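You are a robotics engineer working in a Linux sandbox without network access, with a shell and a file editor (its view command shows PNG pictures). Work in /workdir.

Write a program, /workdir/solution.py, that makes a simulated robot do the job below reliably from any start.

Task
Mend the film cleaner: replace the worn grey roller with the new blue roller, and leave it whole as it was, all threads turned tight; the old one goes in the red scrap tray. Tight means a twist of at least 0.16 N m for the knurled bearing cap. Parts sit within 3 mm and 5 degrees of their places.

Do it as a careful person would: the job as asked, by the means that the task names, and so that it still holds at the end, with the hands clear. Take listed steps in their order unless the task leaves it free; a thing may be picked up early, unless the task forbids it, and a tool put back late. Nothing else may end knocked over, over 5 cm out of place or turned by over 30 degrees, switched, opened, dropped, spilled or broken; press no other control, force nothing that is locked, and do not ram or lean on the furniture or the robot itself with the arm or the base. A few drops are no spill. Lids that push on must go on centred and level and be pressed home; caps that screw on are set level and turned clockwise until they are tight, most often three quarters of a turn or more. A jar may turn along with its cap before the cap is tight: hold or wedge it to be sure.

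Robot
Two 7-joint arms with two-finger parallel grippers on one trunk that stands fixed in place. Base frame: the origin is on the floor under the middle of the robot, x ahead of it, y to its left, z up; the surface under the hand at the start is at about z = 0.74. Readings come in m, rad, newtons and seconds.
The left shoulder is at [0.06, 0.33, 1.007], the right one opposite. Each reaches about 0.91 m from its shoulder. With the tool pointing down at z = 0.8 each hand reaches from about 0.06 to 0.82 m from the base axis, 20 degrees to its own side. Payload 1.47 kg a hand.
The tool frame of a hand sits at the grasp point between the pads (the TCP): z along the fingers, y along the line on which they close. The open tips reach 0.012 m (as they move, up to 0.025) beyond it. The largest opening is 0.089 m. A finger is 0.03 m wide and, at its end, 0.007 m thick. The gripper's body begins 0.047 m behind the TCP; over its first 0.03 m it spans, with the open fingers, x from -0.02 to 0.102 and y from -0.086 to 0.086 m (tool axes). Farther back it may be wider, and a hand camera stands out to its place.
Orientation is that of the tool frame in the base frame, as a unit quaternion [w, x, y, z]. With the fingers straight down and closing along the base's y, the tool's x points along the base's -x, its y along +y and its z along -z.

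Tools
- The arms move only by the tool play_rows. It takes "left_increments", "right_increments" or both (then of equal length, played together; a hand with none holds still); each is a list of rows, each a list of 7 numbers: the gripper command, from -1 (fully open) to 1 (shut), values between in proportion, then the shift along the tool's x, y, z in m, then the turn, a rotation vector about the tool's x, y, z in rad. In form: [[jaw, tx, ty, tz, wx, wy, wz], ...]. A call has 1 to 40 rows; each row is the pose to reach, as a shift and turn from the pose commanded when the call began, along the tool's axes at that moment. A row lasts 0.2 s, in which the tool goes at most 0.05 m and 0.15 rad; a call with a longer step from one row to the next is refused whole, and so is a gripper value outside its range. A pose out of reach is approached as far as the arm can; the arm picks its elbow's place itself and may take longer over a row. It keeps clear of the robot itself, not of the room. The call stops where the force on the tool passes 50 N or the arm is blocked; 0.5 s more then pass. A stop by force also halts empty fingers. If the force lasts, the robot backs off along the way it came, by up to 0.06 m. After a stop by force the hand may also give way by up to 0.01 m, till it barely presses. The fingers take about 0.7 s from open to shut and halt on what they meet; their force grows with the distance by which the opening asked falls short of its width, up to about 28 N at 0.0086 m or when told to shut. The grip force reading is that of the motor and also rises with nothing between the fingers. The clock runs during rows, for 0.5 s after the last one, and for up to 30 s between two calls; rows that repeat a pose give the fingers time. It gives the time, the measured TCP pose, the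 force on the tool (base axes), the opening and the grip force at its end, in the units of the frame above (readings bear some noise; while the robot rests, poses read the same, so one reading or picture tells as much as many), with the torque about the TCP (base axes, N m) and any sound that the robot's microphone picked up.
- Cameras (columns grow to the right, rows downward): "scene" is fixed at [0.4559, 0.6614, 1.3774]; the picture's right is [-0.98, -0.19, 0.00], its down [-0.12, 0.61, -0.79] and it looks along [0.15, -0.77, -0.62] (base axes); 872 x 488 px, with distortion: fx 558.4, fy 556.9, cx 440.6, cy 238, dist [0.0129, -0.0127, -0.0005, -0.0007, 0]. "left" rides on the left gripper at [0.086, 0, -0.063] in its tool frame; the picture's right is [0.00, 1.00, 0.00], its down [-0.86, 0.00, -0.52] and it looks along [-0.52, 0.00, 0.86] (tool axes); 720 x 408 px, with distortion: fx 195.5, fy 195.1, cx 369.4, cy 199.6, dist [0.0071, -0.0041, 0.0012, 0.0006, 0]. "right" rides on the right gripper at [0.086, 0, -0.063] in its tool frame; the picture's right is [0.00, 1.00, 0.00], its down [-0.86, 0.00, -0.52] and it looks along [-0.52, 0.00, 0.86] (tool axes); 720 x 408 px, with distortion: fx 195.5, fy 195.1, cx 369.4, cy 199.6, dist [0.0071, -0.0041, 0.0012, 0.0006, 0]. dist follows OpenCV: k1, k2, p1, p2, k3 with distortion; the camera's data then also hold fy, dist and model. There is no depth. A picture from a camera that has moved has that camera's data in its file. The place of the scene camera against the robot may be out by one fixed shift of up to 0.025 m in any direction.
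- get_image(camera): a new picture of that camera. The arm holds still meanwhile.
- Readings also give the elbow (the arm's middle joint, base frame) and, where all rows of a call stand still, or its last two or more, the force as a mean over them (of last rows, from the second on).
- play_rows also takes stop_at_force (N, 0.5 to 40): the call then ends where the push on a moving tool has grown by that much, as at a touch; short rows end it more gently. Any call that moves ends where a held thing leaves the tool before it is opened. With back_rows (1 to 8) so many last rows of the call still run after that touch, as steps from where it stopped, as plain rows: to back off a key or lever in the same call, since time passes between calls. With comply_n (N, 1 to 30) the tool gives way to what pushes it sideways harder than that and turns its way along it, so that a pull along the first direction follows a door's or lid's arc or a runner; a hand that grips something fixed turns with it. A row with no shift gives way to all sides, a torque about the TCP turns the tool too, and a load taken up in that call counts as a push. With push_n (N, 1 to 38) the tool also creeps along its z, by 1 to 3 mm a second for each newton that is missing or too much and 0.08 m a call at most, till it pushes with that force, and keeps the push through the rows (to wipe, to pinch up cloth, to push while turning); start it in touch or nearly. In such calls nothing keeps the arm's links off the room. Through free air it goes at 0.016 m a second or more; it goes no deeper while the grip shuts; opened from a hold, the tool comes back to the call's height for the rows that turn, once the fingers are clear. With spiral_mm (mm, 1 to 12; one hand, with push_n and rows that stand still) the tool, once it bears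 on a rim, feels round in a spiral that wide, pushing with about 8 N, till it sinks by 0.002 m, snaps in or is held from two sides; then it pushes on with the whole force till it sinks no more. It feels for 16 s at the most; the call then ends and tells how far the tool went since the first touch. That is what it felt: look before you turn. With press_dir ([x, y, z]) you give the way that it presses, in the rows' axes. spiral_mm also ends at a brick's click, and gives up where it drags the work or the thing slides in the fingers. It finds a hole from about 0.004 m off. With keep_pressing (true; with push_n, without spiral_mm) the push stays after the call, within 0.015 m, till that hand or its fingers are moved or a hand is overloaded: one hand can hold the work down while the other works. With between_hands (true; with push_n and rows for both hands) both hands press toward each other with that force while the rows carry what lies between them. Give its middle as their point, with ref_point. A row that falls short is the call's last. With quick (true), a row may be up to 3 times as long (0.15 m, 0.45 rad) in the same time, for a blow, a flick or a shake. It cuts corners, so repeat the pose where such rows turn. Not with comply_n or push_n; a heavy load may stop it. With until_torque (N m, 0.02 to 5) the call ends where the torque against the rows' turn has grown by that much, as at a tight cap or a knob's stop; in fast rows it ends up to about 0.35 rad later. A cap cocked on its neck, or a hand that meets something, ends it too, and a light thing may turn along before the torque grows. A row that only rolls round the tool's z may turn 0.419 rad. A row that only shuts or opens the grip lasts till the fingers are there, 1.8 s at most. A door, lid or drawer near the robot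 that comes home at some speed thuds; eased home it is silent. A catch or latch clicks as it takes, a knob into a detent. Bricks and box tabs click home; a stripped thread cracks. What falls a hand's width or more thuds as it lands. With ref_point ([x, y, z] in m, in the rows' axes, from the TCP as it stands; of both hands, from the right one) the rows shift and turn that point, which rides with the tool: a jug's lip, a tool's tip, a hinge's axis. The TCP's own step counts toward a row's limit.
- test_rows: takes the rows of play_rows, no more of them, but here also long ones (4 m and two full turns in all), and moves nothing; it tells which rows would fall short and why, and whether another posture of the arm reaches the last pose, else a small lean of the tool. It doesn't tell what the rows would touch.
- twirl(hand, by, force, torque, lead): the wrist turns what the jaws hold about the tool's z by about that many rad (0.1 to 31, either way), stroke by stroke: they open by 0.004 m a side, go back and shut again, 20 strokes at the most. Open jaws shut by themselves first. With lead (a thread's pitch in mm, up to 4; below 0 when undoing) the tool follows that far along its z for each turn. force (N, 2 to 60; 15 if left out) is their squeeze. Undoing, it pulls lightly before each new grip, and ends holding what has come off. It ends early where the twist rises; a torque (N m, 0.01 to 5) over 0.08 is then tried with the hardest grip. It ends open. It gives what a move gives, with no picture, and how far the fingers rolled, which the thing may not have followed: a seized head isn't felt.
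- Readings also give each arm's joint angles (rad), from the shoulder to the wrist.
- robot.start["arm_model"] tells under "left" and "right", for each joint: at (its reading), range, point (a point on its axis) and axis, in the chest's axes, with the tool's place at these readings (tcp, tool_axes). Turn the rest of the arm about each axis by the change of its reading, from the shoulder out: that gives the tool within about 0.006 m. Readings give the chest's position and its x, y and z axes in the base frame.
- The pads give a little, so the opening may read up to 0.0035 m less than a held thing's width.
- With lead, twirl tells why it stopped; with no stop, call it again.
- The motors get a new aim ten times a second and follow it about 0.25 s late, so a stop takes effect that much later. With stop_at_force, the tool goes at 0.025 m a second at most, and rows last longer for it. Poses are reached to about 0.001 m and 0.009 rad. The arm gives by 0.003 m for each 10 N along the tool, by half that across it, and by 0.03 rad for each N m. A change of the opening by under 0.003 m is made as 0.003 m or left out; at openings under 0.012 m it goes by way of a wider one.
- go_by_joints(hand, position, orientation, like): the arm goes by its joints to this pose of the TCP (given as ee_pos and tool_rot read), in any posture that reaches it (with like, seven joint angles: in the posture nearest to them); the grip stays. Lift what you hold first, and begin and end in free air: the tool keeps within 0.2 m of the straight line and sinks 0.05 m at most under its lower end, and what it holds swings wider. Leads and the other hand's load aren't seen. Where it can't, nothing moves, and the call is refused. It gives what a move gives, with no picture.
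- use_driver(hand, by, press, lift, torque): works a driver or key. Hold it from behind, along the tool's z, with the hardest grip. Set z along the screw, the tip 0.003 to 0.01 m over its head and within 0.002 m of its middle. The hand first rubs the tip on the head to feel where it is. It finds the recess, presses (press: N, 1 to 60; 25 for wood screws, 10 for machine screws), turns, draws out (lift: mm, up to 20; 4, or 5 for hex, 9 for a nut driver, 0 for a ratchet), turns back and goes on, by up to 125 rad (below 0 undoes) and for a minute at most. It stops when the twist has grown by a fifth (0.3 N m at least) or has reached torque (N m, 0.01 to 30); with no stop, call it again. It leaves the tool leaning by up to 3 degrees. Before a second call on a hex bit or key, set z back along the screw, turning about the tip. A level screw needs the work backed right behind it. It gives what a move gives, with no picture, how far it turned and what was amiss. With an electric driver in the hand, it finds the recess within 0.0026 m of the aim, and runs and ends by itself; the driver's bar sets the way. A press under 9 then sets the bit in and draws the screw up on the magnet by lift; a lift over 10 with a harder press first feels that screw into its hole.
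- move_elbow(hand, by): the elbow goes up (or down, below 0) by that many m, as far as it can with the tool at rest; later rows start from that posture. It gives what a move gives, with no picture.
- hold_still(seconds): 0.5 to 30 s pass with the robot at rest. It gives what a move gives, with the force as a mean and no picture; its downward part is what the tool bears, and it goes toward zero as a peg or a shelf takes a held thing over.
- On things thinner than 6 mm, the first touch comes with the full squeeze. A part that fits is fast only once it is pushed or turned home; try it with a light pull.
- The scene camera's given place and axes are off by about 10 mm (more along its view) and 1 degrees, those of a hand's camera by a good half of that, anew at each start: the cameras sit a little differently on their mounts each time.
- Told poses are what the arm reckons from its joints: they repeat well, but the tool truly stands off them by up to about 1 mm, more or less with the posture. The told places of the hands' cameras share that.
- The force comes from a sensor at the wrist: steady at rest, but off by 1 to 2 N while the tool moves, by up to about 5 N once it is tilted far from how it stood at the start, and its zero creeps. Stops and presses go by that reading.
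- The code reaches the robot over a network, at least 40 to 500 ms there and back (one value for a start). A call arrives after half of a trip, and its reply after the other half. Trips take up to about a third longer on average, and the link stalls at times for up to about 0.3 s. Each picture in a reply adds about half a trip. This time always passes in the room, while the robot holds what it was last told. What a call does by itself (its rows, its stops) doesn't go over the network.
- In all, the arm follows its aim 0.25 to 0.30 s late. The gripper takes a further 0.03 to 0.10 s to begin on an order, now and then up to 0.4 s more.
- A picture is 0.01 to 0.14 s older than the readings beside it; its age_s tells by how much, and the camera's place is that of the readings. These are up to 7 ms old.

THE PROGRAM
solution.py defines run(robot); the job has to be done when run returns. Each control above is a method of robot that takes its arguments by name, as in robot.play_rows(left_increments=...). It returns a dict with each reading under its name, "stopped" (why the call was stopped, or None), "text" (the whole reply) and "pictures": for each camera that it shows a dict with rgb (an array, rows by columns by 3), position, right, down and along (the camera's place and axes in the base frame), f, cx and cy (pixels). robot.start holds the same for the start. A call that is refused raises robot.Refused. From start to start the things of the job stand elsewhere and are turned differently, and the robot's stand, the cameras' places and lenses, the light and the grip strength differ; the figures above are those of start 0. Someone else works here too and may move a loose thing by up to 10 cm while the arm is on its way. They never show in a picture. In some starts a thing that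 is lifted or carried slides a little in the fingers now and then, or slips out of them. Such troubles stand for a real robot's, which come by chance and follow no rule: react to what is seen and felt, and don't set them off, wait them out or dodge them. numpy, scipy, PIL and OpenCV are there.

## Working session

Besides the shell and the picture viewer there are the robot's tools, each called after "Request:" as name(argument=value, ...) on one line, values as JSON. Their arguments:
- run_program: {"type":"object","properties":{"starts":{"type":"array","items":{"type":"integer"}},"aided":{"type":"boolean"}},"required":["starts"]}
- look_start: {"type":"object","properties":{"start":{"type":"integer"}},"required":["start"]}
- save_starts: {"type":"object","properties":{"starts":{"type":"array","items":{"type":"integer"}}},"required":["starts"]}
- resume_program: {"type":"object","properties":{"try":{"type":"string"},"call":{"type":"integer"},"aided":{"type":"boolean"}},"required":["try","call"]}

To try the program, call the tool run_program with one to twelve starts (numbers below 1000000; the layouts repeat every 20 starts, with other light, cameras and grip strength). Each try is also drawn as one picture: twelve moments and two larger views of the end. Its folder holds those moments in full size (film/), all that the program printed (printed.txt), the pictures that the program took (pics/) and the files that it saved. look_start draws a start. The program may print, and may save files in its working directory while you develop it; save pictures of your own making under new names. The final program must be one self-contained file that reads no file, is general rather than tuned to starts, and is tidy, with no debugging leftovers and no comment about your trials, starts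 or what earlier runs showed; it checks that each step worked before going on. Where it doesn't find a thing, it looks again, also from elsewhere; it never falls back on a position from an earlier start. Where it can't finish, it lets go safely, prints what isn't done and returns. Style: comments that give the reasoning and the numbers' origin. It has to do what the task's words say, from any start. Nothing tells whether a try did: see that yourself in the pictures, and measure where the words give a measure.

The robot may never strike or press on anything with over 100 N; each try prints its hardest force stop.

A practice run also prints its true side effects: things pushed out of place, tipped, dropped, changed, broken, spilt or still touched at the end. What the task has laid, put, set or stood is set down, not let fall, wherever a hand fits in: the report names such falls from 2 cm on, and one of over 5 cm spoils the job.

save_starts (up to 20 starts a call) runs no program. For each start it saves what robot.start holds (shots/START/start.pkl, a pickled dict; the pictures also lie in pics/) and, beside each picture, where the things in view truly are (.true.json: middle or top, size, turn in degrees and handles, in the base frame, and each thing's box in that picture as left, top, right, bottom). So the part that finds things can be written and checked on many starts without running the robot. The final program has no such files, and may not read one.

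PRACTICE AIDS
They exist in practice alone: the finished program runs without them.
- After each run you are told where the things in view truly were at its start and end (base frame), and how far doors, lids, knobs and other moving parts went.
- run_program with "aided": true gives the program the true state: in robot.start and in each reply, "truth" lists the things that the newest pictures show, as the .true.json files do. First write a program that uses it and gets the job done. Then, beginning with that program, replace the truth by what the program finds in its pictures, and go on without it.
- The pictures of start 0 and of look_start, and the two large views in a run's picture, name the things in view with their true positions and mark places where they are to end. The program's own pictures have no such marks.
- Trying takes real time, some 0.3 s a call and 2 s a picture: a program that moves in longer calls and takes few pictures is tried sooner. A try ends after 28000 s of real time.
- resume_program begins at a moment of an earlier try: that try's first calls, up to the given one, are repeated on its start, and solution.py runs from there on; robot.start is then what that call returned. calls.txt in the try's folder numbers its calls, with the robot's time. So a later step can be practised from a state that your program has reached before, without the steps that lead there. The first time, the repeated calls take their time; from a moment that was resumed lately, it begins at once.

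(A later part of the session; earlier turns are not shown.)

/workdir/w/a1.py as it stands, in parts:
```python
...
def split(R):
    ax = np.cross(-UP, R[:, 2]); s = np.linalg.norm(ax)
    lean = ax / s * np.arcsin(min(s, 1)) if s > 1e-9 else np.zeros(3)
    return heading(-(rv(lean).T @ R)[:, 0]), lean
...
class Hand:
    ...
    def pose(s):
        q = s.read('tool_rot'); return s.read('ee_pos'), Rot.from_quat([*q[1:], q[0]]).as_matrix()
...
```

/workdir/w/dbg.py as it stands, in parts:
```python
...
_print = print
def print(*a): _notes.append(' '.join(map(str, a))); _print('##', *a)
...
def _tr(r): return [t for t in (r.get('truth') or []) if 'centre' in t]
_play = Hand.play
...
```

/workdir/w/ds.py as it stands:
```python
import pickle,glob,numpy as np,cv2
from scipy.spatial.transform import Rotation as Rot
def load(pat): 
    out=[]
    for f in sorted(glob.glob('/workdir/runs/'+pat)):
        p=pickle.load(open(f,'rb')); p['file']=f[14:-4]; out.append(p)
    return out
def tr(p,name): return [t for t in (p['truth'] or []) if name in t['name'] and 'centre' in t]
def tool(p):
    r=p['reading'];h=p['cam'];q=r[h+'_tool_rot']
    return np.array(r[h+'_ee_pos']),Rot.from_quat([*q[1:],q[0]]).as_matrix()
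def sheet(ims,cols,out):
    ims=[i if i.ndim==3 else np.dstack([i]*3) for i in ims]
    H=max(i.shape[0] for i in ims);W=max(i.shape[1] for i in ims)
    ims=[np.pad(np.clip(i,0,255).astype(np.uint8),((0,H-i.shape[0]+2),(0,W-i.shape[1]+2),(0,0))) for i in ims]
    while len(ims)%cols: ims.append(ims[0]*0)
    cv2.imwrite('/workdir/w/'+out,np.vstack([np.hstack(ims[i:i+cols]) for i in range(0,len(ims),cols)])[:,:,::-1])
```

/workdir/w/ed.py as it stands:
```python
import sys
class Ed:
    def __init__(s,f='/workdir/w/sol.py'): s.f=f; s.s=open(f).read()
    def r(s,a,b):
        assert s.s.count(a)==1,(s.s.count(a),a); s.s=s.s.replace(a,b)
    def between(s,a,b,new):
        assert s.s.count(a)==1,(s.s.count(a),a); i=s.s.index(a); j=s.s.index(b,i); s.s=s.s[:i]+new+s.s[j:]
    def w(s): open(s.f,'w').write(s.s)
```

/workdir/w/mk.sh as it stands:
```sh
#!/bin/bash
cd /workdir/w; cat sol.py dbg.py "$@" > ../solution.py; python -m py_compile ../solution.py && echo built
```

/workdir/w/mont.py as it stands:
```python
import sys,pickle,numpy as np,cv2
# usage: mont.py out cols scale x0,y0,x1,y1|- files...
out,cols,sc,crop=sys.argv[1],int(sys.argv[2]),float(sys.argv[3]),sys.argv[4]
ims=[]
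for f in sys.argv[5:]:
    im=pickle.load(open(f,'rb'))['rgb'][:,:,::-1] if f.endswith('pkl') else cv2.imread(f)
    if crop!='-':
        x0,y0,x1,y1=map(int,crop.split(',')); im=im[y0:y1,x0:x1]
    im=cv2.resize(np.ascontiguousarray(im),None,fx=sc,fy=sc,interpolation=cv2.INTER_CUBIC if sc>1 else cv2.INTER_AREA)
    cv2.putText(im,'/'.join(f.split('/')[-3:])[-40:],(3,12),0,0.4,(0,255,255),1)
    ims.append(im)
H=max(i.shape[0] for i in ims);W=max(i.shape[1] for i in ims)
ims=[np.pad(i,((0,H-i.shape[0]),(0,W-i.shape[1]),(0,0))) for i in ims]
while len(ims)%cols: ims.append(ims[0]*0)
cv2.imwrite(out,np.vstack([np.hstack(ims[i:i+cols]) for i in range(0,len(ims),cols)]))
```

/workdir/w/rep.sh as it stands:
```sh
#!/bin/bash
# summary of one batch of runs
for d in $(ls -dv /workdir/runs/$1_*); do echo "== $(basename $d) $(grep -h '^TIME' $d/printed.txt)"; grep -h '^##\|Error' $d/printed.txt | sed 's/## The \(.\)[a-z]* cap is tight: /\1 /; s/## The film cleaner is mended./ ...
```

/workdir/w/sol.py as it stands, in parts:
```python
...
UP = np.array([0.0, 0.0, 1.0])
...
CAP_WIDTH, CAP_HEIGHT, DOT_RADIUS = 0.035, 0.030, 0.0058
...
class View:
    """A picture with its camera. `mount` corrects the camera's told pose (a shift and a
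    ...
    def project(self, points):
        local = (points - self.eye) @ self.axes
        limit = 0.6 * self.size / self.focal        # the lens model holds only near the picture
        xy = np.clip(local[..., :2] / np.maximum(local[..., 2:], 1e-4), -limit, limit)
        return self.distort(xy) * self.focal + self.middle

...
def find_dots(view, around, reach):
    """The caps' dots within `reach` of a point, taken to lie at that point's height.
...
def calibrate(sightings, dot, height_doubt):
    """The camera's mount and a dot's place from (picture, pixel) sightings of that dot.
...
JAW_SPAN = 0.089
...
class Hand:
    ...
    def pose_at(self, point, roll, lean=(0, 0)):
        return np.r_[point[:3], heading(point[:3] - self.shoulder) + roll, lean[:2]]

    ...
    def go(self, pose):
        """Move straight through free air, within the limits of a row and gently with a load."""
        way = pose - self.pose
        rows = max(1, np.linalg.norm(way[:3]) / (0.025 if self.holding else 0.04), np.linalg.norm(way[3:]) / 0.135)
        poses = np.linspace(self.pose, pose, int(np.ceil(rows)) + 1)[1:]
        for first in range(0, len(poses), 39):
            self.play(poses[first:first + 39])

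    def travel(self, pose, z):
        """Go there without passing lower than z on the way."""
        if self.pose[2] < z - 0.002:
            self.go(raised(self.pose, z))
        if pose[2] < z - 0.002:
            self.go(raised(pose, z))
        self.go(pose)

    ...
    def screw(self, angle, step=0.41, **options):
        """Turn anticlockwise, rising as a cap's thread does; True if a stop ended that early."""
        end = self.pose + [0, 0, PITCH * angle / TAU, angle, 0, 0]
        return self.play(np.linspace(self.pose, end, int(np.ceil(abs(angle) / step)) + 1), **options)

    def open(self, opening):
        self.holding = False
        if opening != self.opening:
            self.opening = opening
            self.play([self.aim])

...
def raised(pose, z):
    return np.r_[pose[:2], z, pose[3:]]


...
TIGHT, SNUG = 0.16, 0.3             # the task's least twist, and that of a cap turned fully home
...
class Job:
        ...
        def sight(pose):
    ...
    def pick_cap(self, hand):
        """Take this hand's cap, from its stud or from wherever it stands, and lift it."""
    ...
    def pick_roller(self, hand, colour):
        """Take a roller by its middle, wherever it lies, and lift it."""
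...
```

Request:
run_program(starts=[20,22,24,25,26,27,28,30,31,33,35,37], aided=true)

```text
start 20: the program ran to its end; ended at 498 s after 262 calls; force stops 0; side effects: none; picture: runs/009_start20/film.png
truly, at the start (base frame, m): new blue roller middle [0.609, 0.217, 0.764], turned -33.0 degrees; knurled bearing cap middle [0.58, 0.09, 0.794], turned -90.0 degrees; knurled bearing cap middle [0.58, -0.12, 0.794], turned -90.0 degrees; worn grey roller middle [0.58, -0.015, 0.773], turned -90.0 degrees; red scrap tray top [0.61, -0.27, 0.744], turned 180.0 degrees; red scrap tray middle [0.61, -0.27, 0.754], turned 180.0 degrees; roller rest middle [0.609, 0.218, 0.753], turned -33.0 degrees
truly, at the end (base frame, m): new blue roller middle [0.58, -0.015, 0.773], turned 90.0 degrees; knurled bearing cap middle [0.58, 0.09, 0.794], turned 4.0 degrees; knurled bearing cap middle [0.58, -0.12, 0.794], turned -1.0 degrees; worn grey roller middle [0.61, -0.273, 0.76], turned 0.0 degrees; red scrap tray top [0.61, -0.27, 0.744], turned 180.0 degrees; red scrap tray middle [0.61, -0.27, 0.754], turned 180.0 degrees; roller rest middle [0.609, 0.218, 0.753], turned -33.0 degrees

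start 22: the program ran to its end; ended at 537 s after 253 calls; force stops 0; side effects: none; picture: runs/009_start22/film.png
truly, at the start (base frame, m): new blue roller middle [0.675, 0.31, 0.764], turned 9.0 degrees; knurled bearing cap middle [0.68, 0.19, 0.794], turned -90.0 degrees; knurled bearing cap middle [0.68, -0.02, 0.794], turned -90.0 degrees; worn grey roller middle [0.68, 0.085, 0.773], turned -90.0 degrees; red scrap tray top [0.71, -0.17, 0.744], turned 180.0 degrees; roller rest middle [0.674, 0.311, 0.753], turned 9.0 degrees
truly, at the end (base frame, m): new blue roller middle [0.68, 0.085, 0.773], turned 90.0 degrees; knurled bearing cap middle [0.68, 0.19, 0.794], turned 2.0 degrees; knurled bearing cap middle [0.68, -0.02, 0.794], turned 1.0 degrees; worn grey roller middle [0.711, -0.171, 0.76], turned 0.0 degrees; red scrap tray top [0.711, -0.17, 0.744], turned 180.0 degrees; roller rest middle [0.674, 0.311, 0.753], turned 9.0 degrees; red scrap tray middle [0.711, -0.17, 0.754], turned 180.0 degrees

start 24: the program ran to its end; ended at 542 s after 251 calls; force stops 0; side effects: none; picture: runs/009_start24/film.png
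truly, at the start (base frame, m): new blue roller middle [0.591, 0.295, 0.764], turned 12.0 degrees; knurled bearing cap middle [0.68, 0.14, 0.794], turned -90.0 degrees; knurled bearing cap middle [0.68, -0.07, 0.794], turned -90.0 degrees; worn grey roller middle [0.68, 0.035, 0.773], turned -90.0 degrees; red scrap tray top [0.71, -0.22, 0.744], turned 180.0 degrees; red scrap tray middle [0.71, -0.22, 0.754], turned 180.0 degrees; roller rest middle [0.59, 0.296, 0.753], turned 12.0 degrees
truly, at the end (base frame, m): new blue roller middle [0.68, 0.035, 0.773], turned 90.0 degrees; knurled bearing cap middle [0.68, 0.14, 0.794], turned 2.0 degrees; knurled bearing cap middle [0.68, -0.07, 0.794], turned 5.0 degrees; worn grey roller middle [0.711, -0.224, 0.76], turned 0.0 degrees; red scrap tray top [0.711, -0.22, 0.744], turned 180.0 degrees; roller rest middle [0.59, 0.297, 0.753], turned 12.0 degrees; red scrap tray middle [0.711, -0.22, 0.754], turned 180.0 degrees

start 25: the program ran to its end; ended at 544 s after 254 calls; force stops 0; side effects: none; picture: runs/009_start25/film.png
truly, at the start (base frame, m): new blue roller middle [0.49, 0.27, 0.764], turned -1.0 degrees; knurled bearing cap middle [0.58, 0.14, 0.794], turned -90.0 degrees; knurled bearing cap middle [0.58, -0.07, 0.794], turned -90.0 degrees; worn grey roller middle [0.58, 0.035, 0.773], turned -90.0 degrees; red scrap tray top [0.61, -0.22, 0.744], turned 180.0 degrees; roller rest middle [0.49, 0.271, 0.753], turned -1.0 degrees; red scrap tray middle [0.61, -0.22, 0.754], turned 180.0 degrees
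truly, at the end (base frame, m): new blue roller middle [0.58, 0.035, 0.773], turned 90.0 degrees; knurled bearing cap middle [0.58, 0.14, 0.794], turned 3.0 degrees; knurled bearing cap middle [0.58, -0.07, 0.794], turned 2.0 degrees; worn grey roller middle [0.609, -0.225, 0.76], turned 0.0 degrees; red scrap tray top [0.61, -0.22, 0.744], turned 180.0 degrees; roller rest middle [0.49, 0.271, 0.753], turned -1.0 degrees; red scrap tray middle [0.61, -0.22, 0.754], turned 180.0 degrees

start 26: the program ran to its end; ended at 472 s after 250 calls; force stops 0; side effects: none; picture: runs/009_start26/film.png
truly, at the start (base frame, m): new blue roller middle [0.541, 0.387, 0.764], turned -8.0 degrees; knurled bearing cap middle [0.63, 0.24, 0.794], turned -90.0 degrees; knurled bearing cap middle [0.63, 0.03, 0.794], turned -90.0 degrees; worn grey roller middle [0.63, 0.135, 0.773], turned -90.0 degrees; red scrap tray top [0.66, -0.12, 0.744], turned 180.0 degrees; roller rest middle [0.541, 0.389, 0.753], turned -8.0 degrees; red scrap tray middle [0.66, -0.12, 0.754], turned 180.0 degrees
truly, at the end (base frame, m): new blue roller middle [0.63, 0.135, 0.773], turned 90.0 degrees; knurled bearing cap middle [0.63, 0.24, 0.794], turned 8.0 degrees; knurled bearing cap middle [0.63, 0.03, 0.794], turned 4.0 degrees; worn grey roller middle [0.659, -0.123, 0.76], turned 0.0 degrees; red scrap tray top [0.661, -0.12, 0.744], turned 180.0 degrees; roller rest middle [0.541, 0.39, 0.753], turned -8.0 degrees; red scrap tray middle [0.661, -0.12, 0.754], turned 180.0 degrees; leaflet middle [0.881, 0.214, 0.873], turned -106.0 degrees

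start 27: the program ran to its end; ended at 545 s after 246 calls; force stops 0; side effects: none; picture: runs/009_start27/film.png
truly, at the start (base frame, m): new blue roller middle [0.636, 0.309, 0.764], turned -12.0 degrees; knurled bearing cap middle [0.63, 0.14, 0.794], turned -90.0 degrees; knurled bearing cap middle [0.63, -0.07, 0.794], turned -90.0 degrees; worn grey roller middle [0.63, 0.035, 0.773], turned -90.0 degrees; red scrap tray top [0.66, -0.22, 0.744], turned 180.0 degrees; roller rest middle [0.636, 0.31, 0.753], turned -12.0 degrees; red scrap tray middle [0.66, -0.22, 0.754], turned 180.0 degrees; leaflet middle [0.916, 0.069, 0.873], turned -93.0 degrees
truly, at the end (base frame, m): new blue roller middle [0.63, 0.034, 0.773], turned 90.0 degrees; knurled bearing cap middle [0.63, 0.14, 0.794], turned 8.0 degrees; knurled bearing cap middle [0.63, -0.07, 0.794], turned 6.0 degrees; worn grey roller middle [0.66, -0.225, 0.76], turned 0.0 degrees; red scrap tray top [0.66, -0.22, 0.744], turned 180.0 degrees; roller rest middle [0.636, 0.31, 0.753], turned -12.0 degrees; red scrap tray middle [0.66, -0.22, 0.754], turned 180.0 degrees

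start 28: the program ran to its end; ended at 560 s after 254 calls; force stops 0; side effects: none; picture: runs/009_start28/film.png
truly, at the start (base frame, m): new blue roller middle [0.614, 0.26, 0.764], turned 22.0 degrees; knurled bearing cap middle [0.58, 0.09, 0.794], turned -90.0 degrees; knurled bearing cap middle [0.58, -0.12, 0.794], turned -90.0 degrees; worn grey roller middle [0.58, -0.015, 0.773], turned -90.0 degrees; red scrap tray top [0.61, -0.27, 0.744], turned 180.0 degrees; roller rest middle [0.614, 0.261, 0.753], turned 22.0 degrees; red scrap tray middle [0.61, -0.27, 0.754], turned 180.0 degrees
truly, at the end (base frame, m): new blue roller middle [0.58, -0.014, 0.773], turned 90.0 degrees; knurled bearing cap middle [0.58, 0.09, 0.794], turned 5.0 degrees; knurled bearing cap middle [0.58, -0.12, 0.794], turned 2.0 degrees; worn grey roller middle [0.609, -0.274, 0.76], turned 0.0 degrees; red scrap tray top [0.61, -0.27, 0.744], turned 180.0 degrees; red scrap tray middle [0.61, -0.27, 0.754], turned 180.0 degrees; roller rest middle [0.613, 0.262, 0.753], turned 22.0 degrees

start 30: the program ran to its end; ended at 530 s after 256 calls; force stops 0; side effects: none; picture: runs/009_start30/film.png
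truly, at the start (base frame, m): new blue roller middle [0.506, 0.213, 0.764], turned 18.0 degrees; knurled bearing cap middle [0.58, 0.09, 0.794], turned -90.0 degrees; knurled bearing cap middle [0.58, -0.12, 0.794], turned -90.0 degrees; worn grey roller middle [0.58, -0.015, 0.773], turned -90.0 degrees; red scrap tray top [0.61, -0.27, 0.744], turned 180.0 degrees; roller rest middle [0.506, 0.215, 0.753], turned 18.0 degrees; red scrap tray middle [0.61, -0.27, 0.754], turned 180.0 degrees; leaflet middle [0.777, 0.031, 0.873], turned -92.0 degrees
truly, at the end (base frame, m): new blue roller middle [0.58, -0.015, 0.773], turned 90.0 degrees; knurled bearing cap middle [0.58, 0.09, 0.794], turned 3.0 degrees; knurled bearing cap middle [0.58, -0.12, 0.794], turned 3.0 degrees; worn grey roller middle [0.61, -0.274, 0.76], turned 0.0 degrees; red scrap tray top [0.611, -0.27, 0.744], turned 180.0 degrees; red scrap tray middle [0.611, -0.27, 0.754], turned 180.0 degrees; roller rest middle [0.506, 0.215, 0.753], turned 18.0 degrees

start 31: the program ran to its end; ended at 465 s after 248 calls; force stops 0; side effects: none; picture: runs/009_start31/film.png
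truly, at the start (base frame, m): new blue roller middle [0.643, 0.278, 0.764], turned -32.0 degrees; knurled bearing cap middle [0.58, 0.14, 0.794], turned -90.0 degrees; knurled bearing cap middle [0.58, -0.07, 0.794], turned -90.0 degrees; worn grey roller middle [0.58, 0.035, 0.773], turned -90.0 degrees; red scrap tray top [0.61, -0.22, 0.744], turned 180.0 degrees; red scrap tray middle [0.61, -0.22, 0.754], turned 180.0 degrees; roller rest middle [0.643, 0.279, 0.753], turned -32.0 degrees
truly, at the end (base frame, m): new blue roller middle [0.58, 0.035, 0.773], turned 90.0 degrees; knurled bearing cap middle [0.58, 0.14, 0.794], turned 3.0 degrees; knurled bearing cap middle [0.58, -0.07, 0.794], turned -1.0 degrees; worn grey roller middle [0.608, -0.222, 0.76], turned 0.0 degrees; red scrap tray top [0.611, -0.22, 0.744], turned 180.0 degrees; roller rest middle [0.643, 0.278, 0.753], turned -32.0 degrees; red scrap tray middle [0.611, -0.22, 0.754], turned 180.0 degrees

start 33: the program ran to its end; ended at 538 s after 253 calls; force stops 0; side effects: none; picture: runs/009_start33/film.png
truly, at the start (base frame, m): new blue roller middle [0.633, 0.189, 0.764], turned 32.0 degrees; knurled bearing cap middle [0.63, 0.04, 0.794], turned -90.0 degrees; knurled bearing cap middle [0.63, -0.17, 0.794], turned -90.0 degrees; worn grey roller middle [0.63, -0.065, 0.773], turned -90.0 degrees; red scrap tray top [0.66, -0.32, 0.744], turned 180.0 degrees; red scrap tray middle [0.66, -0.32, 0.754], turned 180.0 degrees; roller rest middle [0.633, 0.191, 0.753], turned 32.0 degrees
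truly, at the end (base frame, m): new blue roller middle [0.63, -0.065, 0.773], turned 90.0 degrees; knurled bearing cap middle [0.63, 0.04, 0.794], turned 4.0 degrees; knurled bearing cap middle [0.63, -0.17, 0.794], turned 3.0 degrees; worn grey roller middle [0.661, -0.324, 0.76], turned 0.0 degrees; red scrap tray top [0.66, -0.32, 0.744], turned 180.0 degrees; red scrap tray middle [0.66, -0.32, 0.754], turned 180.0 degrees; roller rest middle [0.632, 0.191, 0.753], turned 32.0 degrees

start 35: the program ran to its end; ended at 546 s after 252 calls; force stops 0; side effects: none; picture: runs/009_start35/film.png
truly, at the start (base frame, m): new blue roller middle [0.605, 0.278, 0.764], turned -11.0 degrees; knurled bearing cap middle [0.63, 0.19, 0.794], turned -90.0 degrees; knurled bearing cap middle [0.63, -0.02, 0.794], turned -90.0 degrees; worn grey roller middle [0.63, 0.085, 0.773], turned -90.0 degrees; red scrap tray top [0.66, -0.17, 0.744], turned 180.0 degrees; roller rest middle [0.606, 0.28, 0.753], turned -11.0 degrees; red scrap tray middle [0.66, -0.17, 0.754], turned 180.0 degrees
truly, at the end (base frame, m): new blue roller middle [0.63, 0.084, 0.773], turned 90.0 degrees; knurled bearing cap middle [0.63, 0.19, 0.794], turned 3.0 degrees; knurled bearing cap middle [0.63, -0.02, 0.794], turned 3.0 degrees; worn grey roller middle [0.659, -0.174, 0.76], turned 0.0 degrees; red scrap tray top [0.66, -0.17, 0.744], turned 180.0 degrees; roller rest middle [0.606, 0.279, 0.753], turned -11.0 degrees; red scrap tray middle [0.66, -0.17, 0.754], turned 180.0 degrees

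start 37: the program ran to its end; ended at 119 s after 75 calls; force stops 0; side effects: none; picture: runs/009_start37/film.png
truly, at the start (base frame, m): new blue roller middle [0.573, 0.23, 0.764], turned -30.0 degrees; knurled bearing cap middle [0.63, 0.09, 0.794], turned -90.0 degrees; knurled bearing cap middle [0.63, -0.12, 0.794], turned -90.0 degrees; worn grey roller middle [0.63, -0.015, 0.773], turned -90.0 degrees; red scrap tray top [0.66, -0.27, 0.744], turned 180.0 degrees; roller rest middle [0.574, 0.231, 0.753], turned -30.0 degrees; red scrap tray middle [0.66, -0.27, 0.754], turned 180.0 degrees
truly, at the end (base frame, m): new blue roller middle [0.573, 0.23, 0.764], turned -30.0 degrees; knurled bearing cap middle [0.63, 0.09, 0.794], turned -90.0 degrees; knurled bearing cap middle [0.63, -0.12, 0.794], turned -90.0 degrees; worn grey roller middle [0.63, -0.015, 0.773], turned -90.0 degrees; red scrap tray top [0.66, -0.27, 0.744], turned 180.0 degrees; red scrap tray middle [0.66, -0.27, 0.754], turned 180.0 degrees; roller rest middle [0.574, 0.231, 0.753], turned -30.0 degrees
```

```bash
cd /workdir; w/rep.sh 009
```

```text
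== 009_start20 TIME 497.4
l 2.9 0.63|r 3.0 0.30|OK|
== 009_start22 TIME 536.5
l 3.0 0.33|r 3.0 0.49|OK|
== 009_start24 TIME 541.0
l 2.9 0.40|r 2.9 0.31|OK|
== 009_start25 TIME 543.9
l 3.0 0.47|r 3.0 0.54|OK|
== 009_start26 TIME 472.2
l 3.0 0.29|r 3.0 0.61|OK|
== 009_start27 TIME 543.9
l 3.0 0.30|r 3.0 0.30|OK|
== 009_start28 TIME 559.3
l 3.0 0.63|r 3.0 0.44|OK|
== 009_start30 TIME 529.1
l 3.0 0.80|r 3.0 0.38|OK|
== 009_start31 TIME 464.9
l 3.0 0.55|r 3.0 0.30|OK|
== 009_start33 TIME 537.6
l 3.0 0.38|r 2.9 0.34|OK|
== 009_start35 TIME 544.8
l 3.0 0.34|r 3.0 0.58|OK|
== 009_start37 TIME 119.2
## Trying to measure the left cap: the cap's dot isn't in the picture.|## Trying to measure the left cap: the cap's dot isn't in the picture.|## Trying to measure the left cap: the cap's dot isn't in the picture.|## Trying to measure the left cap: the cap's dot isn't in the picture.|## Not done: measure the left cap; take the left cap off; measure the right cap; take the right cap off; lay the grey roller in the tray; fit the blue roller; screw the l|
```

```bash
cd /workdir; grep -h -A1 "LOOK" runs/009_start37/printed.txt | grep -v '^--' | cut -c1-150 | head -18; grep -h "refit_cap.screw" runs/009_start30/printed.txt | cut -c1-215 | sed -n '4,20p' | sed 's/refit_cap.screw//; s/F \[[^]]*\]//; s/j \[[^]]*\]//'; grep -c SEEK runs/009*/printed.txt | tr '\n' ' '; grep -c "start_cap \[" runs/009*/printed.txt | tr '\n' ' '; cat w/slips.py | head -30; python w/mont.py w/m.png 3 0.8 - runs/009_start37/p_00[2-7]*
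```

```text
LOOK 0 locate_cleaner.seek.survey
    find_dots  [0.6289 0.092  0.809 ] err [-1.1  2.  -0. ]; [ 0.6318 -0.1282  0.809 ] err [ 1.8 -8.2 -0. ]
LOOK 1 locate_cleaner.seek.survey
    find_dots  [0.6296 0.099  0.809 ] err [-0.4  9.  -0. ]; [ 0.6323 -0.1219  0.809 ] err [ 2.3 -1.9 -0. ]
LOOK 2 measure_cap.sight
    find_dots  [0.62   0.0902 0.8254] err [-10.    0.2  16.4]
LOOK 3 measure_cap.sight
    find_dots  [0.6371 0.0832 0.8254] err [ 7.1 -6.8 16.4]
LOOK 4 measure_cap.sight
    find_dots  NONE
LOOK 5 measure_cap.sight.locate_cleaner.seek.survey
    find_dots  [0.6342 0.0904 0.809 ] err [ 4.2  0.4 -0. ]; [ 0.6366 -0.1315  0.809 ] err [  6.6 -11.5  -0. ]
LOOK 6 measure_cap.sight.locate_cleaner.seek.survey
    find_dots  [0.6352 0.0975 0.809 ] err [ 5.2  7.5 -0. ]; [ 0.6378 -0.1255  0.809 ] err [ 7.8 -5.5 -0. ]
LOOK 7 measure_cap.sight
    find_dots  [0.6266 0.0889 0.8254] err [-3.4 -1.1 16.4]
LOOK 8 measure_cap.sight
    find_dots  [0.637  0.0828 0.8251] err [ 7.  -7.2 16.1]
t408 l  [0.5798 0.0903 0.8115 1.2914] e [-0.5  0.1  1.4] [1033   -4   -1]  T [ 0.01 -0.02 -0.15] w 0.0348  : the torque grew by the amount IH [ 0.2 -0.3 17.5] 
t414 l  [0.5798 0.0902 0.8118 3.1836] e [-0.2  0.   0.2] [ 8 -2  1]  T [-0.01  0.    0.18] w 0.0339   IH [ 0.2  0.2 17.8] y19 t0 z0.794
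t416 l  [0.5798 0.0902 0.8118 3.1476] e [-0.2  0.   0.2] [ 7 -2  1]  T [0.02 0.   0.2 ] w 0.0339   IH [ 0.2  0.2 17.8] y17 t0 z0.794
t417 l  [0.5798 0.0902 0.8118 3.1116] e [-0.2  0.   0.2] [ 6 -2  1]  T [ 0.03 -0.01  0.22] w 0.0339   IH [ 0.2  0.2 17.8] y15 t0 z0.794
t418 l  [0.5798 0.0901 0.8118 3.0776] e [-0.2 -0.1  0.2] [ 7 -2  1]  T [0.   0.02 0.25] w 0.0339   IH [ 0.2  0.1 17.8] y13 t0 z0.794
t420 l  [0.5798 0.0901 0.8118 3.0416] e [-0.2 -0.1  0.2] [ 6 -2  1]  T [ 0.04 -0.02  0.27] w 0.0339   IH [ 0.2  0.  17.8] y11 t0 z0.794
t421 l  [0.5798 0.0901 0.8118 3.0115] e [-0.2 -0.1  0.3] [11 -2  1]  T [0.01 0.02 0.29] w 0.0339   IH [ 0.2  0.  17.8] y9 t0 z0.794
t423 l  [0.5798 0.0901 0.8118 2.9775] e [-0.2 -0.1  0.3] [12 -2  1]  T [ 0.04 -0.02  0.3 ] w 0.0339   IH [ 0.2  0.  17.8] y7 t0 z0.794
t424 l  [0.5798 0.0901 0.8118 2.9373] e [-0.2 -0.1  0.3] [ 7 -2  2]  T [0.03 0.01 0.29] w 0.0339   IH [ 0.2  0.  17.8] y5 t0 z0.794
t426 l  [0.5798 0.0901 0.8118 2.9011] e [-0.2 -0.1  0.3] [ 6 -1  4]  T [0.03 0.   0.29] w 0.0339   IH [ 0.3  0.  17.8] y3 t0 z0.794
t427 l  [0.58   0.0901 0.8118 2.8849] e [-0.  -0.1  0.3] [25 -1  4]  T [0.02 0.02 0.8 ] w 0.0339   IH [ 0.1  0.1 17.8] y3 t0 z0.794
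t467 r  [ 0.5803 -0.1197  0.816   1.0723] e [-0.2  0.2  1.5] [-1  0 -4]  T [-0.04  0.03  0.  ] w 0.0345   IH [ 0.4  0.2 19. ] y83 t0 z0.797
t478 r  [ 0.5805 -0.1198  0.8146  1.0678] e [0.2 0.1 1.4] [-8  0  4]  T [-0.09  0.07  0.02] w 0.0345   IH [ 0.4  0.3 18.6] y162 t0 z0.796
t489 r  [ 0.5802 -0.1198  0.8139  1.0733] e [-0.2  0.   1.6] [-1 -2 -1]  T [-0.08  0.09  0.01] w 0.0348   IH [ 0.3  0.1 18.9] y-119 t0 z0.795
t504 r  [ 0.5799 -0.1196  0.8123  2.1177] e [-0.6  0.1  1.5] [1044    4   -2]  T [-0.09 -0.03 -0.18] w 0.0339  ): the torque grew by the amoun IH [ 0.4  0.2 18.3] 
t510 r  [ 0.5803 -0.1199  0.8128  4.0018] e [-0.  -0.2  0.3] [12  1 -2]  T [-0.03  0.05  0.17] w 0.0348   IH [-0.3 -0.2 18.8] y18 t0 z0.794
t512 r  [ 0.5803 -0.1199  0.8128  3.9624] e [-0.  -0.2  0.3] [ 7  1 -2]  T [-0.01  0.07  0.2 ] w 0.0348   IH [-0.3 -0.2 18.8] y16 t0 z0.794
runs/009_start20/printed.txt:4 runs/009_start22/printed.txt:3 runs/009_start24/printed.txt:3 runs/009_start25/printed.txt:3 runs/009_start26/printed.txt:3 runs/009_start27/printed.txt:3 runs/009_start28/printed.txt:3 runs/009_start30/printed.txt:3 runs/009_start31/printed.txt:3 runs/009_start33/printed.txt:3 runs/009_start35/printed.txt:3 runs/009_start37/printed.txt:5 runs/009_start20/printed.txt:1 runs/009_start22/printed.txt:0 runs/009_start24/printed.txt:0 runs/009_start25/printed.txt:1 runs/009_start26/printed.txt:0 runs/009_start27/printed.txt:1 runs/009_start28/printed.txt:0 runs/009_start30/printed.txt:0 runs/009_start31/printed.txt:0 runs/009_start33/printed.txt:0 runs/009_start35/printed.txt:0 runs/009_start37/printed.txt:0 import sys,re,numpy as np
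for d in sys.argv[1:]:
    last=None
    for l in open(d+'/printed.txt'):
        m=re.search(r'IH \[([^\]]*)\]',l)
        w=re.search(r' w ([\d.]+)',l)
        if m and w and float(w.group(1))<0.04:
            v=np.array(m.group(1).split(),float)
            t=int(re.search(r'tilt (\d+)',l).group(1))
            if last is not None and (np.linalg.norm(v-last[0])>2 or abs(t-last[2])>1) and not l.startswith('back'):
                f=lambda s: re.sub(r' +',' ',re.sub(r' e \[.*?\] \[.*?\]','',s)).strip()[:230]
                print(d,'\n  ',f(last[1]),'\n  ',f(l))
            last=(v,l,t)
        elif w: last=None
```

View /workdir/w/m.png

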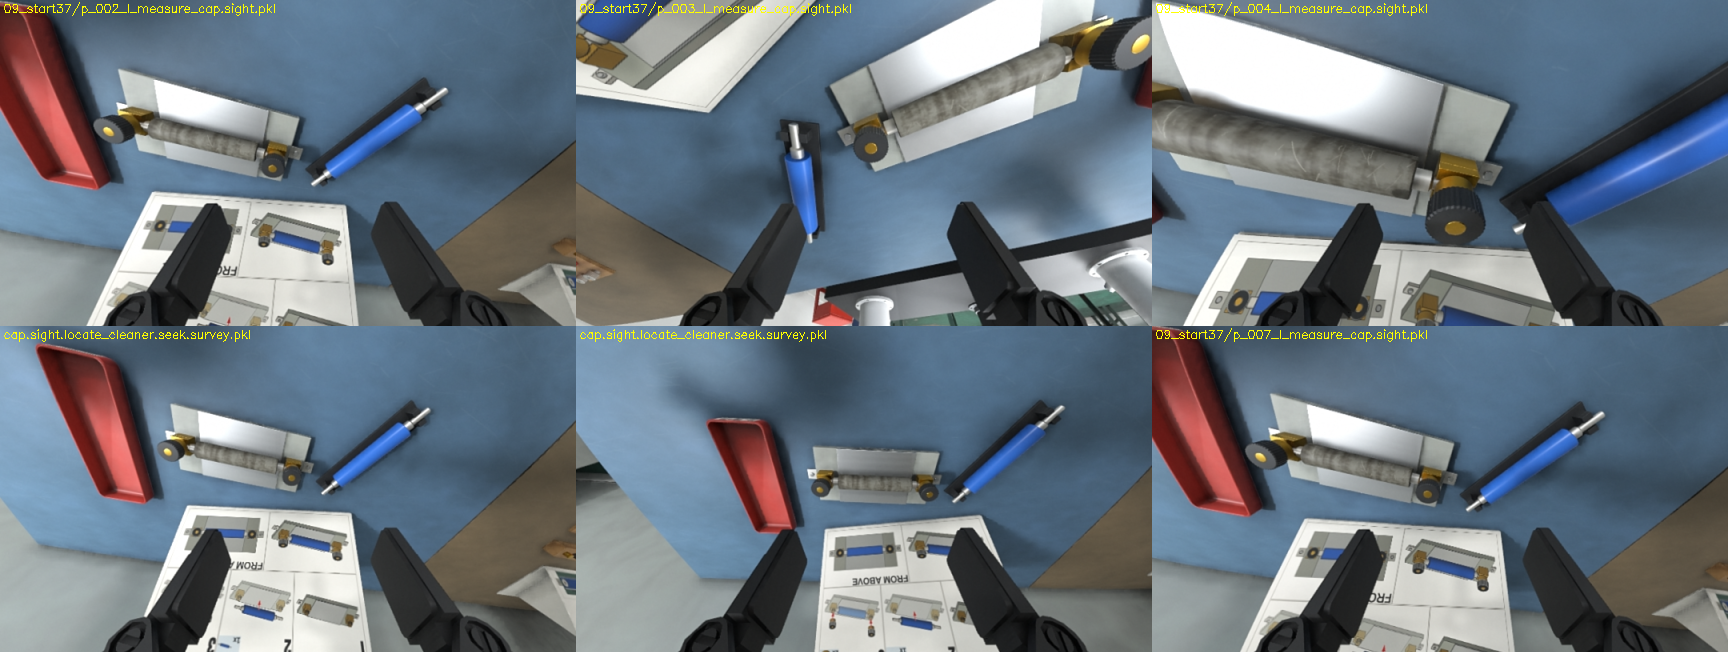

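```bash
cd /workdir/w; cat > t11.py <<'E'
from ds import *; import sol; from sol import *
ps=load('009_start37/p_00[234]*'); top=np.array([0.63,0.09,0.809])
v=View(ps[2],ps[2]['mount']); print('gate as is',find_dots(v,top,0.05)); sol.DOT_RADIUS=0.0075; print('wider gate',find_dots(v,top,0.05)); sol.DOT_RADIUS=0.0058
S=[]
for p in ps[:2]:
    v=View(p,p['mount']); S.append((p,v.project(find_dots(v,top+0.016*UP,0.05)[0])))
m,d=calibrate(S,top,0.0001); print(m,d,find_dots(View(ps[2],m),top,0.05))
E
python t11.py
cat > slips.py <<'E'
import sys,re,glob,numpy as np
for d in sorted(glob.glob('/workdir/runs/'+sys.argv[1]+'_*')):
    last=None
    for l in open(d+'/printed.txt'):
        m=re.search(r'IH \[([^\]]*)\] y\S+ t(\d+)',l); w=re.search(r' w ([\d.]+)',l)
        if m and w and 0.02<float(w.group(1))<0.04:
            v=np.array(m.group(1).split(),float)
            if last is not None and np.linalg.norm(v-last[0])>2.5: print(d[14:],*l.split()[:3],last[0],'->',v,'tilt',last[1],m.group(2))
            last=(v,m.group(2))
        elif w: last=None
E
python slips.py '00[89]'; grep -h -B4 -A2 "start_cap \[" ../runs/009*/printed.txt | grep -v LOOK | sed 's/T \[[^]]*\]//; s/j \[[^]]*\]//; s/the force on the tool changed//' | cut -c1-190; grep -h -A14 "find_dots  NONE" ../runs/009_start20/printed.txt | grep "find_\|SEEK" | cut -c1-200
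```

```text
gate as is []
wider gate [array([0.64770542, 0.09578936, 0.809     ])]
[-2.00810985e-03 -7.45644898e-04 -8.07797013e-05  4.04357998e-04
 -8.54677759e-04  5.61717528e-05] [0.63117291 0.08818225 0.80900009] [array([0.63957417, 0.09358355, 0.809     ])]
008_start1 t212 r remove_cap.pick_cap.unscrew.screw [-1.4  1.4 19.2] -> [ 1.1  1.  19. ] tilt 0 0
008_start1 t473 r refit_cap.screw [ 1.3  0.9 19.1] -> [-1.4  0.3 19.3] tilt 0 0
008_start12 t313 l fit_blue_roller.go [ 0.3  0.1 10.1] -> [ 0.3 -0.4 12.7] tilt 15 19
008_start9 t248 r scrap_grey_roller.go [ 0.  -0.2 10.7] -> [ 0.5 -0.5 14.2] tilt 5 6
009_start22 t277 r scrap_grey_roller.travel.go [-0.3 -0.1 15.3] -> [-0.4 -1.  18.3] tilt 4 6
009_start22 t459 r refit_cap.pick_cap.go [ 1.3 -0.1 17.5] -> [ 1.3 -0.1 20.2] tilt 0 1
009_start26 t449 r refit_cap.screw [ 0.6 -1.6 18. ] -> [ 1.9  0.6 18. ] tilt 0 0
t427 r refit_cap.start_cap.travel.go [ 0.5807 -0.1203  0.8327  5.9739] e [ 0.4 -0.5 -0.2] [-3 -6 -1] F [-0.2  0.5 -0.6]  w 0.0337   IH [-0.4 -0.5 18.7] y-3 t1 z0.814
t428 r refit_cap.start_cap.feel [ 0.5806 -0.1202  0.8217  5.9739] e [ 0.3 -0.4 12.8] [-3 -6 -1] F [0.3 0.8 0.2]  w 0.0337  :  IH [-0.6 -0.5 18.7] y-3 t1 z0.803
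    find_dots  [ 0.5874 -0.1219  0.8134] err [ 6.4 -0.9 -4.6]
t437 r refit_cap.start_cap [ 0.5797 -0.1201  0.8166  5.972 ] e [-0.6 -0.3 -5.1] [-5 -6  3] F [-0.7 -0.2  0.6]  w 0.0337  : it sank and bears again, or i IH [-0.3  0.3 18.6] y-3 t0 z0.798
    find_dots  [ 0.5802 -0.12    0.8134] err [ 0.2 -0.   0.4]
--
t452 r refit_cap.start_cap.travel.go [ 0.5801 -0.0703  0.8325  6.0526] e [ 0.2 -0.1 -0.3] [-4  6 -5] F [ 0.1  0.3 -0.9]  w 0.034   IH [-1.  -0.6 18.5] y3 t1 z0.814
t454 r refit_cap.start_cap.feel [ 0.5799 -0.07    0.8215  6.0526] e [-0.   0.2 12.7] [-4  7 -7] F [0.6 0.2 0.2]  w 0.034  :  IH [-1.   0.1 18.5] y3 t0 z0.803
    find_dots  [ 0.5857 -0.0714  0.8133] err [ 4.7 -1.4 -4.7]
t472 r refit_cap.start_cap [ 0.5789 -0.0699  0.8163  6.0486] e [-1.   0.3 -5.2] [ -8   4 -15] F [-0.7 -3.   3.7]  w 0.034   IH [-0.9  0.  18.3] y3 t0 z0.798
    find_dots  [ 0.5798 -0.0701  0.8133] err [-0.2 -0.1  0.3]
--
t468 r refit_cap.start_cap.travel.go [ 0.6311 -0.0712  0.832   6.0203] e [ 0.7 -0.6 -1. ] [0 4 1] F [-0.2 -0.4  0. ]  w 0.034   IH [ 0.1  0.1 19. ] y2 t0 z0.813
t470 r refit_cap.start_cap.feel [ 0.6301 -0.0704  0.8179  6.0203] e [-0.3  0.2  8.9] [0 2 2] F [-1.8 -0.7 -1.3]  w 0.034  :  IH [ 0.2  0.3 17.9] y2 t0 z0.8
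    find_dots  [ 0.6362 -0.0722  0.8135] err [ 5.2 -2.2 -4.5]
t475 r refit_cap.start_cap [ 0.6299 -0.0705  0.8165  6.0183] e [-0.5  0.1 -1.4] [-2  3  8] F [-0.6 -0.3  1. ]  w 0.034  : it sank and bears again, or i IH [-0.1  0.5 18.5] y2 t0 z0.798
    find_dots  [ 0.63   -0.071   0.8135] err [ 0.  -1.   0.5]
    find_dots  NONE
    find_dots  [0.4623 0.0119 0.7699] err [-0.7 -0.1 -0.1]; [0.6103 0.1245 0.7699] err [ 30.3  34.5 -39.1]
    find_dots  [0.4631 0.012  0.7699] err [ 0.1 -0.  -0.1]; [0.6211 0.111  0.7699] err [ 41.1  21.  -39.1]
    SEEK cap [0.4623 0.0116 0.771 ]
    find_dots  [0.4634 0.0125 0.771 ] err [0.4 0.5 1. ]
```

```bash
cd /workdir/w; python - <<'E'
from ed import *
e=Ed()
e.r("0.7 < edge.mean() / DOT_RADIUS < 1.3","0.65 < edge.mean() / DOT_RADIUS < 1.5")
e.r('''        hand.go(raised(hand.pose, hand.pose[2] + 0.006))
        hand.open(JAW_SPAN)
        for roll in (first, np.pi, last):
            top = sight(hand.pose_at(top + 0.006 * UP, roll))
''','''        hand.mount, top = calibrate(sightings, top, height_doubt)
        hand.go(raised(hand.pose, hand.pose[2] + 0.006))
        hand.open(JAW_SPAN)
        for roll, height in ((first, 0.03), (np.pi, 0.006), (last, 0.006)):
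            top = sight(hand.pose_at(top + height * UP, roll))
''')
e.r("TIGHT, SNUG = 0.16, 0.3             # the task's least twist, and that of a cap turned fully home","TIGHT, SNUG = 0.16, 0.26            # the task's least twist, and one just short of the thread's hard stop")
e.r("range(25):     # the twist","range(22):     # the twist"); e.r("hand.screw(-0.035)","hand.screw(-0.04)"); e.r("twists[-1] > SNUG","twists[-1] >= SNUG")
e.w()
import json,glob
L=[]
for i in range(20):
    c=None
    for f in glob.glob(f'/workdir/shots/{i}/pics/*.true.json'):
        d=json.load(open(f)); d=d if isinstance(d,list) else [v for v in d.values() if isinstance(v,list)][0]
        for t in d:
            if 'blue' in t['name'] and 'centre' in t: c=t['centre'][:2]
    L.append(c)
open('inj0.py','w').write(f"_LAY = np.array({L})\n"+'''
_done = set()
def HOOK(s, who, poses, k):
    b = [t for t in _tr(s.robot.start) if 'blue' in t['name']][0]['centre']
    lay = int(np.argmin(np.linalg.norm(_LAY - b[:2], axis=1)))
    for n, (hand, name, frac, *kick) in enumerate(FAULTS.get(lay, [])):
        if n in _done or not s.holding or s.name[0] != hand or not who.endswith(name): continue
        _done.add(n); m = max(1, int(round(len(poses) * frac)))
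        _play(s, poses[:m].copy(), **k)
        here = s.pose.copy()
        if kick: _play(s, np.linspace(here, here + kick[0], 9)[1:])
        for jaw in (-0.3, 1): s.robot.play_rows(**{s.name + '_increments': [[jaw, 0, 0, 0, 0, 0, 0]] * 3}) if jaw < 0 else None
        s.holding = False; s.opening = 0.058
        _play(s, np.linspace(s.pose, here + [0, 0, 0.025, 0, 0, 0], 9)[1:]); s.opening = 0; _play(s, [s.pose]); s.holding = True
        print('INJECT', hand, name, frac); poses[:] = s.pose
        for t in _tr(s.robot.get_image(camera='scene')): _print('NOW', t['name'], t['centre'], t['yaw'], t['tilt'])
        return
''')
E
cat > inj1.py <<'E'
FAULTS = {0: [('r', 'scrap_grey_roller.pick_roller.feel', 1), ('l', 'fit_blue_roller.pick_roller.feel', 1), ('l', 'refit_cap.pick_cap.go', 1)],
 1: [('r', 'scrap_grey_roller.go', 0.25), ('l', 'fit_blue_roller.go', 1), ('l', 'start_cap.travel.go', 0.5)],
 2: [('r', 'scrap_grey_roller.go', 0.6), ('l', 'start_cap.travel.go', 1), ('r', 'refit_cap.pick_cap.go', 1)],
 3: [('r', 'scrap_grey_roller.go', 1), ('l', 'start_cap.travel.go', 0.85)],
 4: [('r', 'scrap_grey_roller.travel.go', 0.5), ('r', 'start_cap.travel.go', 0.3)],
 5: [('r', 'scrap_grey_roller.travel.go', 1), ('l', 'fit_blue_roller.go', 0.15)],
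 6: [('l', 'fit_blue_roller.go', 0.4), ('r', 'start_cap.travel.go', 0.7)],
 7: [('l', 'fit_blue_roller.go', 0.65), ('r', 'refit_cap.pick_cap.go', 0.6)],
 8: [('l', 'unscrew.feel', 1), ('l', 'fit_blue_roller.go', 0.85)],
 9: [('r', 'unscrew.feel', 1), ('r', 'remove_cap.travel.go', 1)],
 10: [('l', 'remove_cap.travel.go', 0.4), ('r', 'remove_cap.travel.go', 0.15)],
 17: [('r', 'scrap_grey_roller.go', 0.1), ('r', 'start_cap.travel.go', 0.92)]}
E
./mk.sh inj0.py inj1.py
```

```text
built
```

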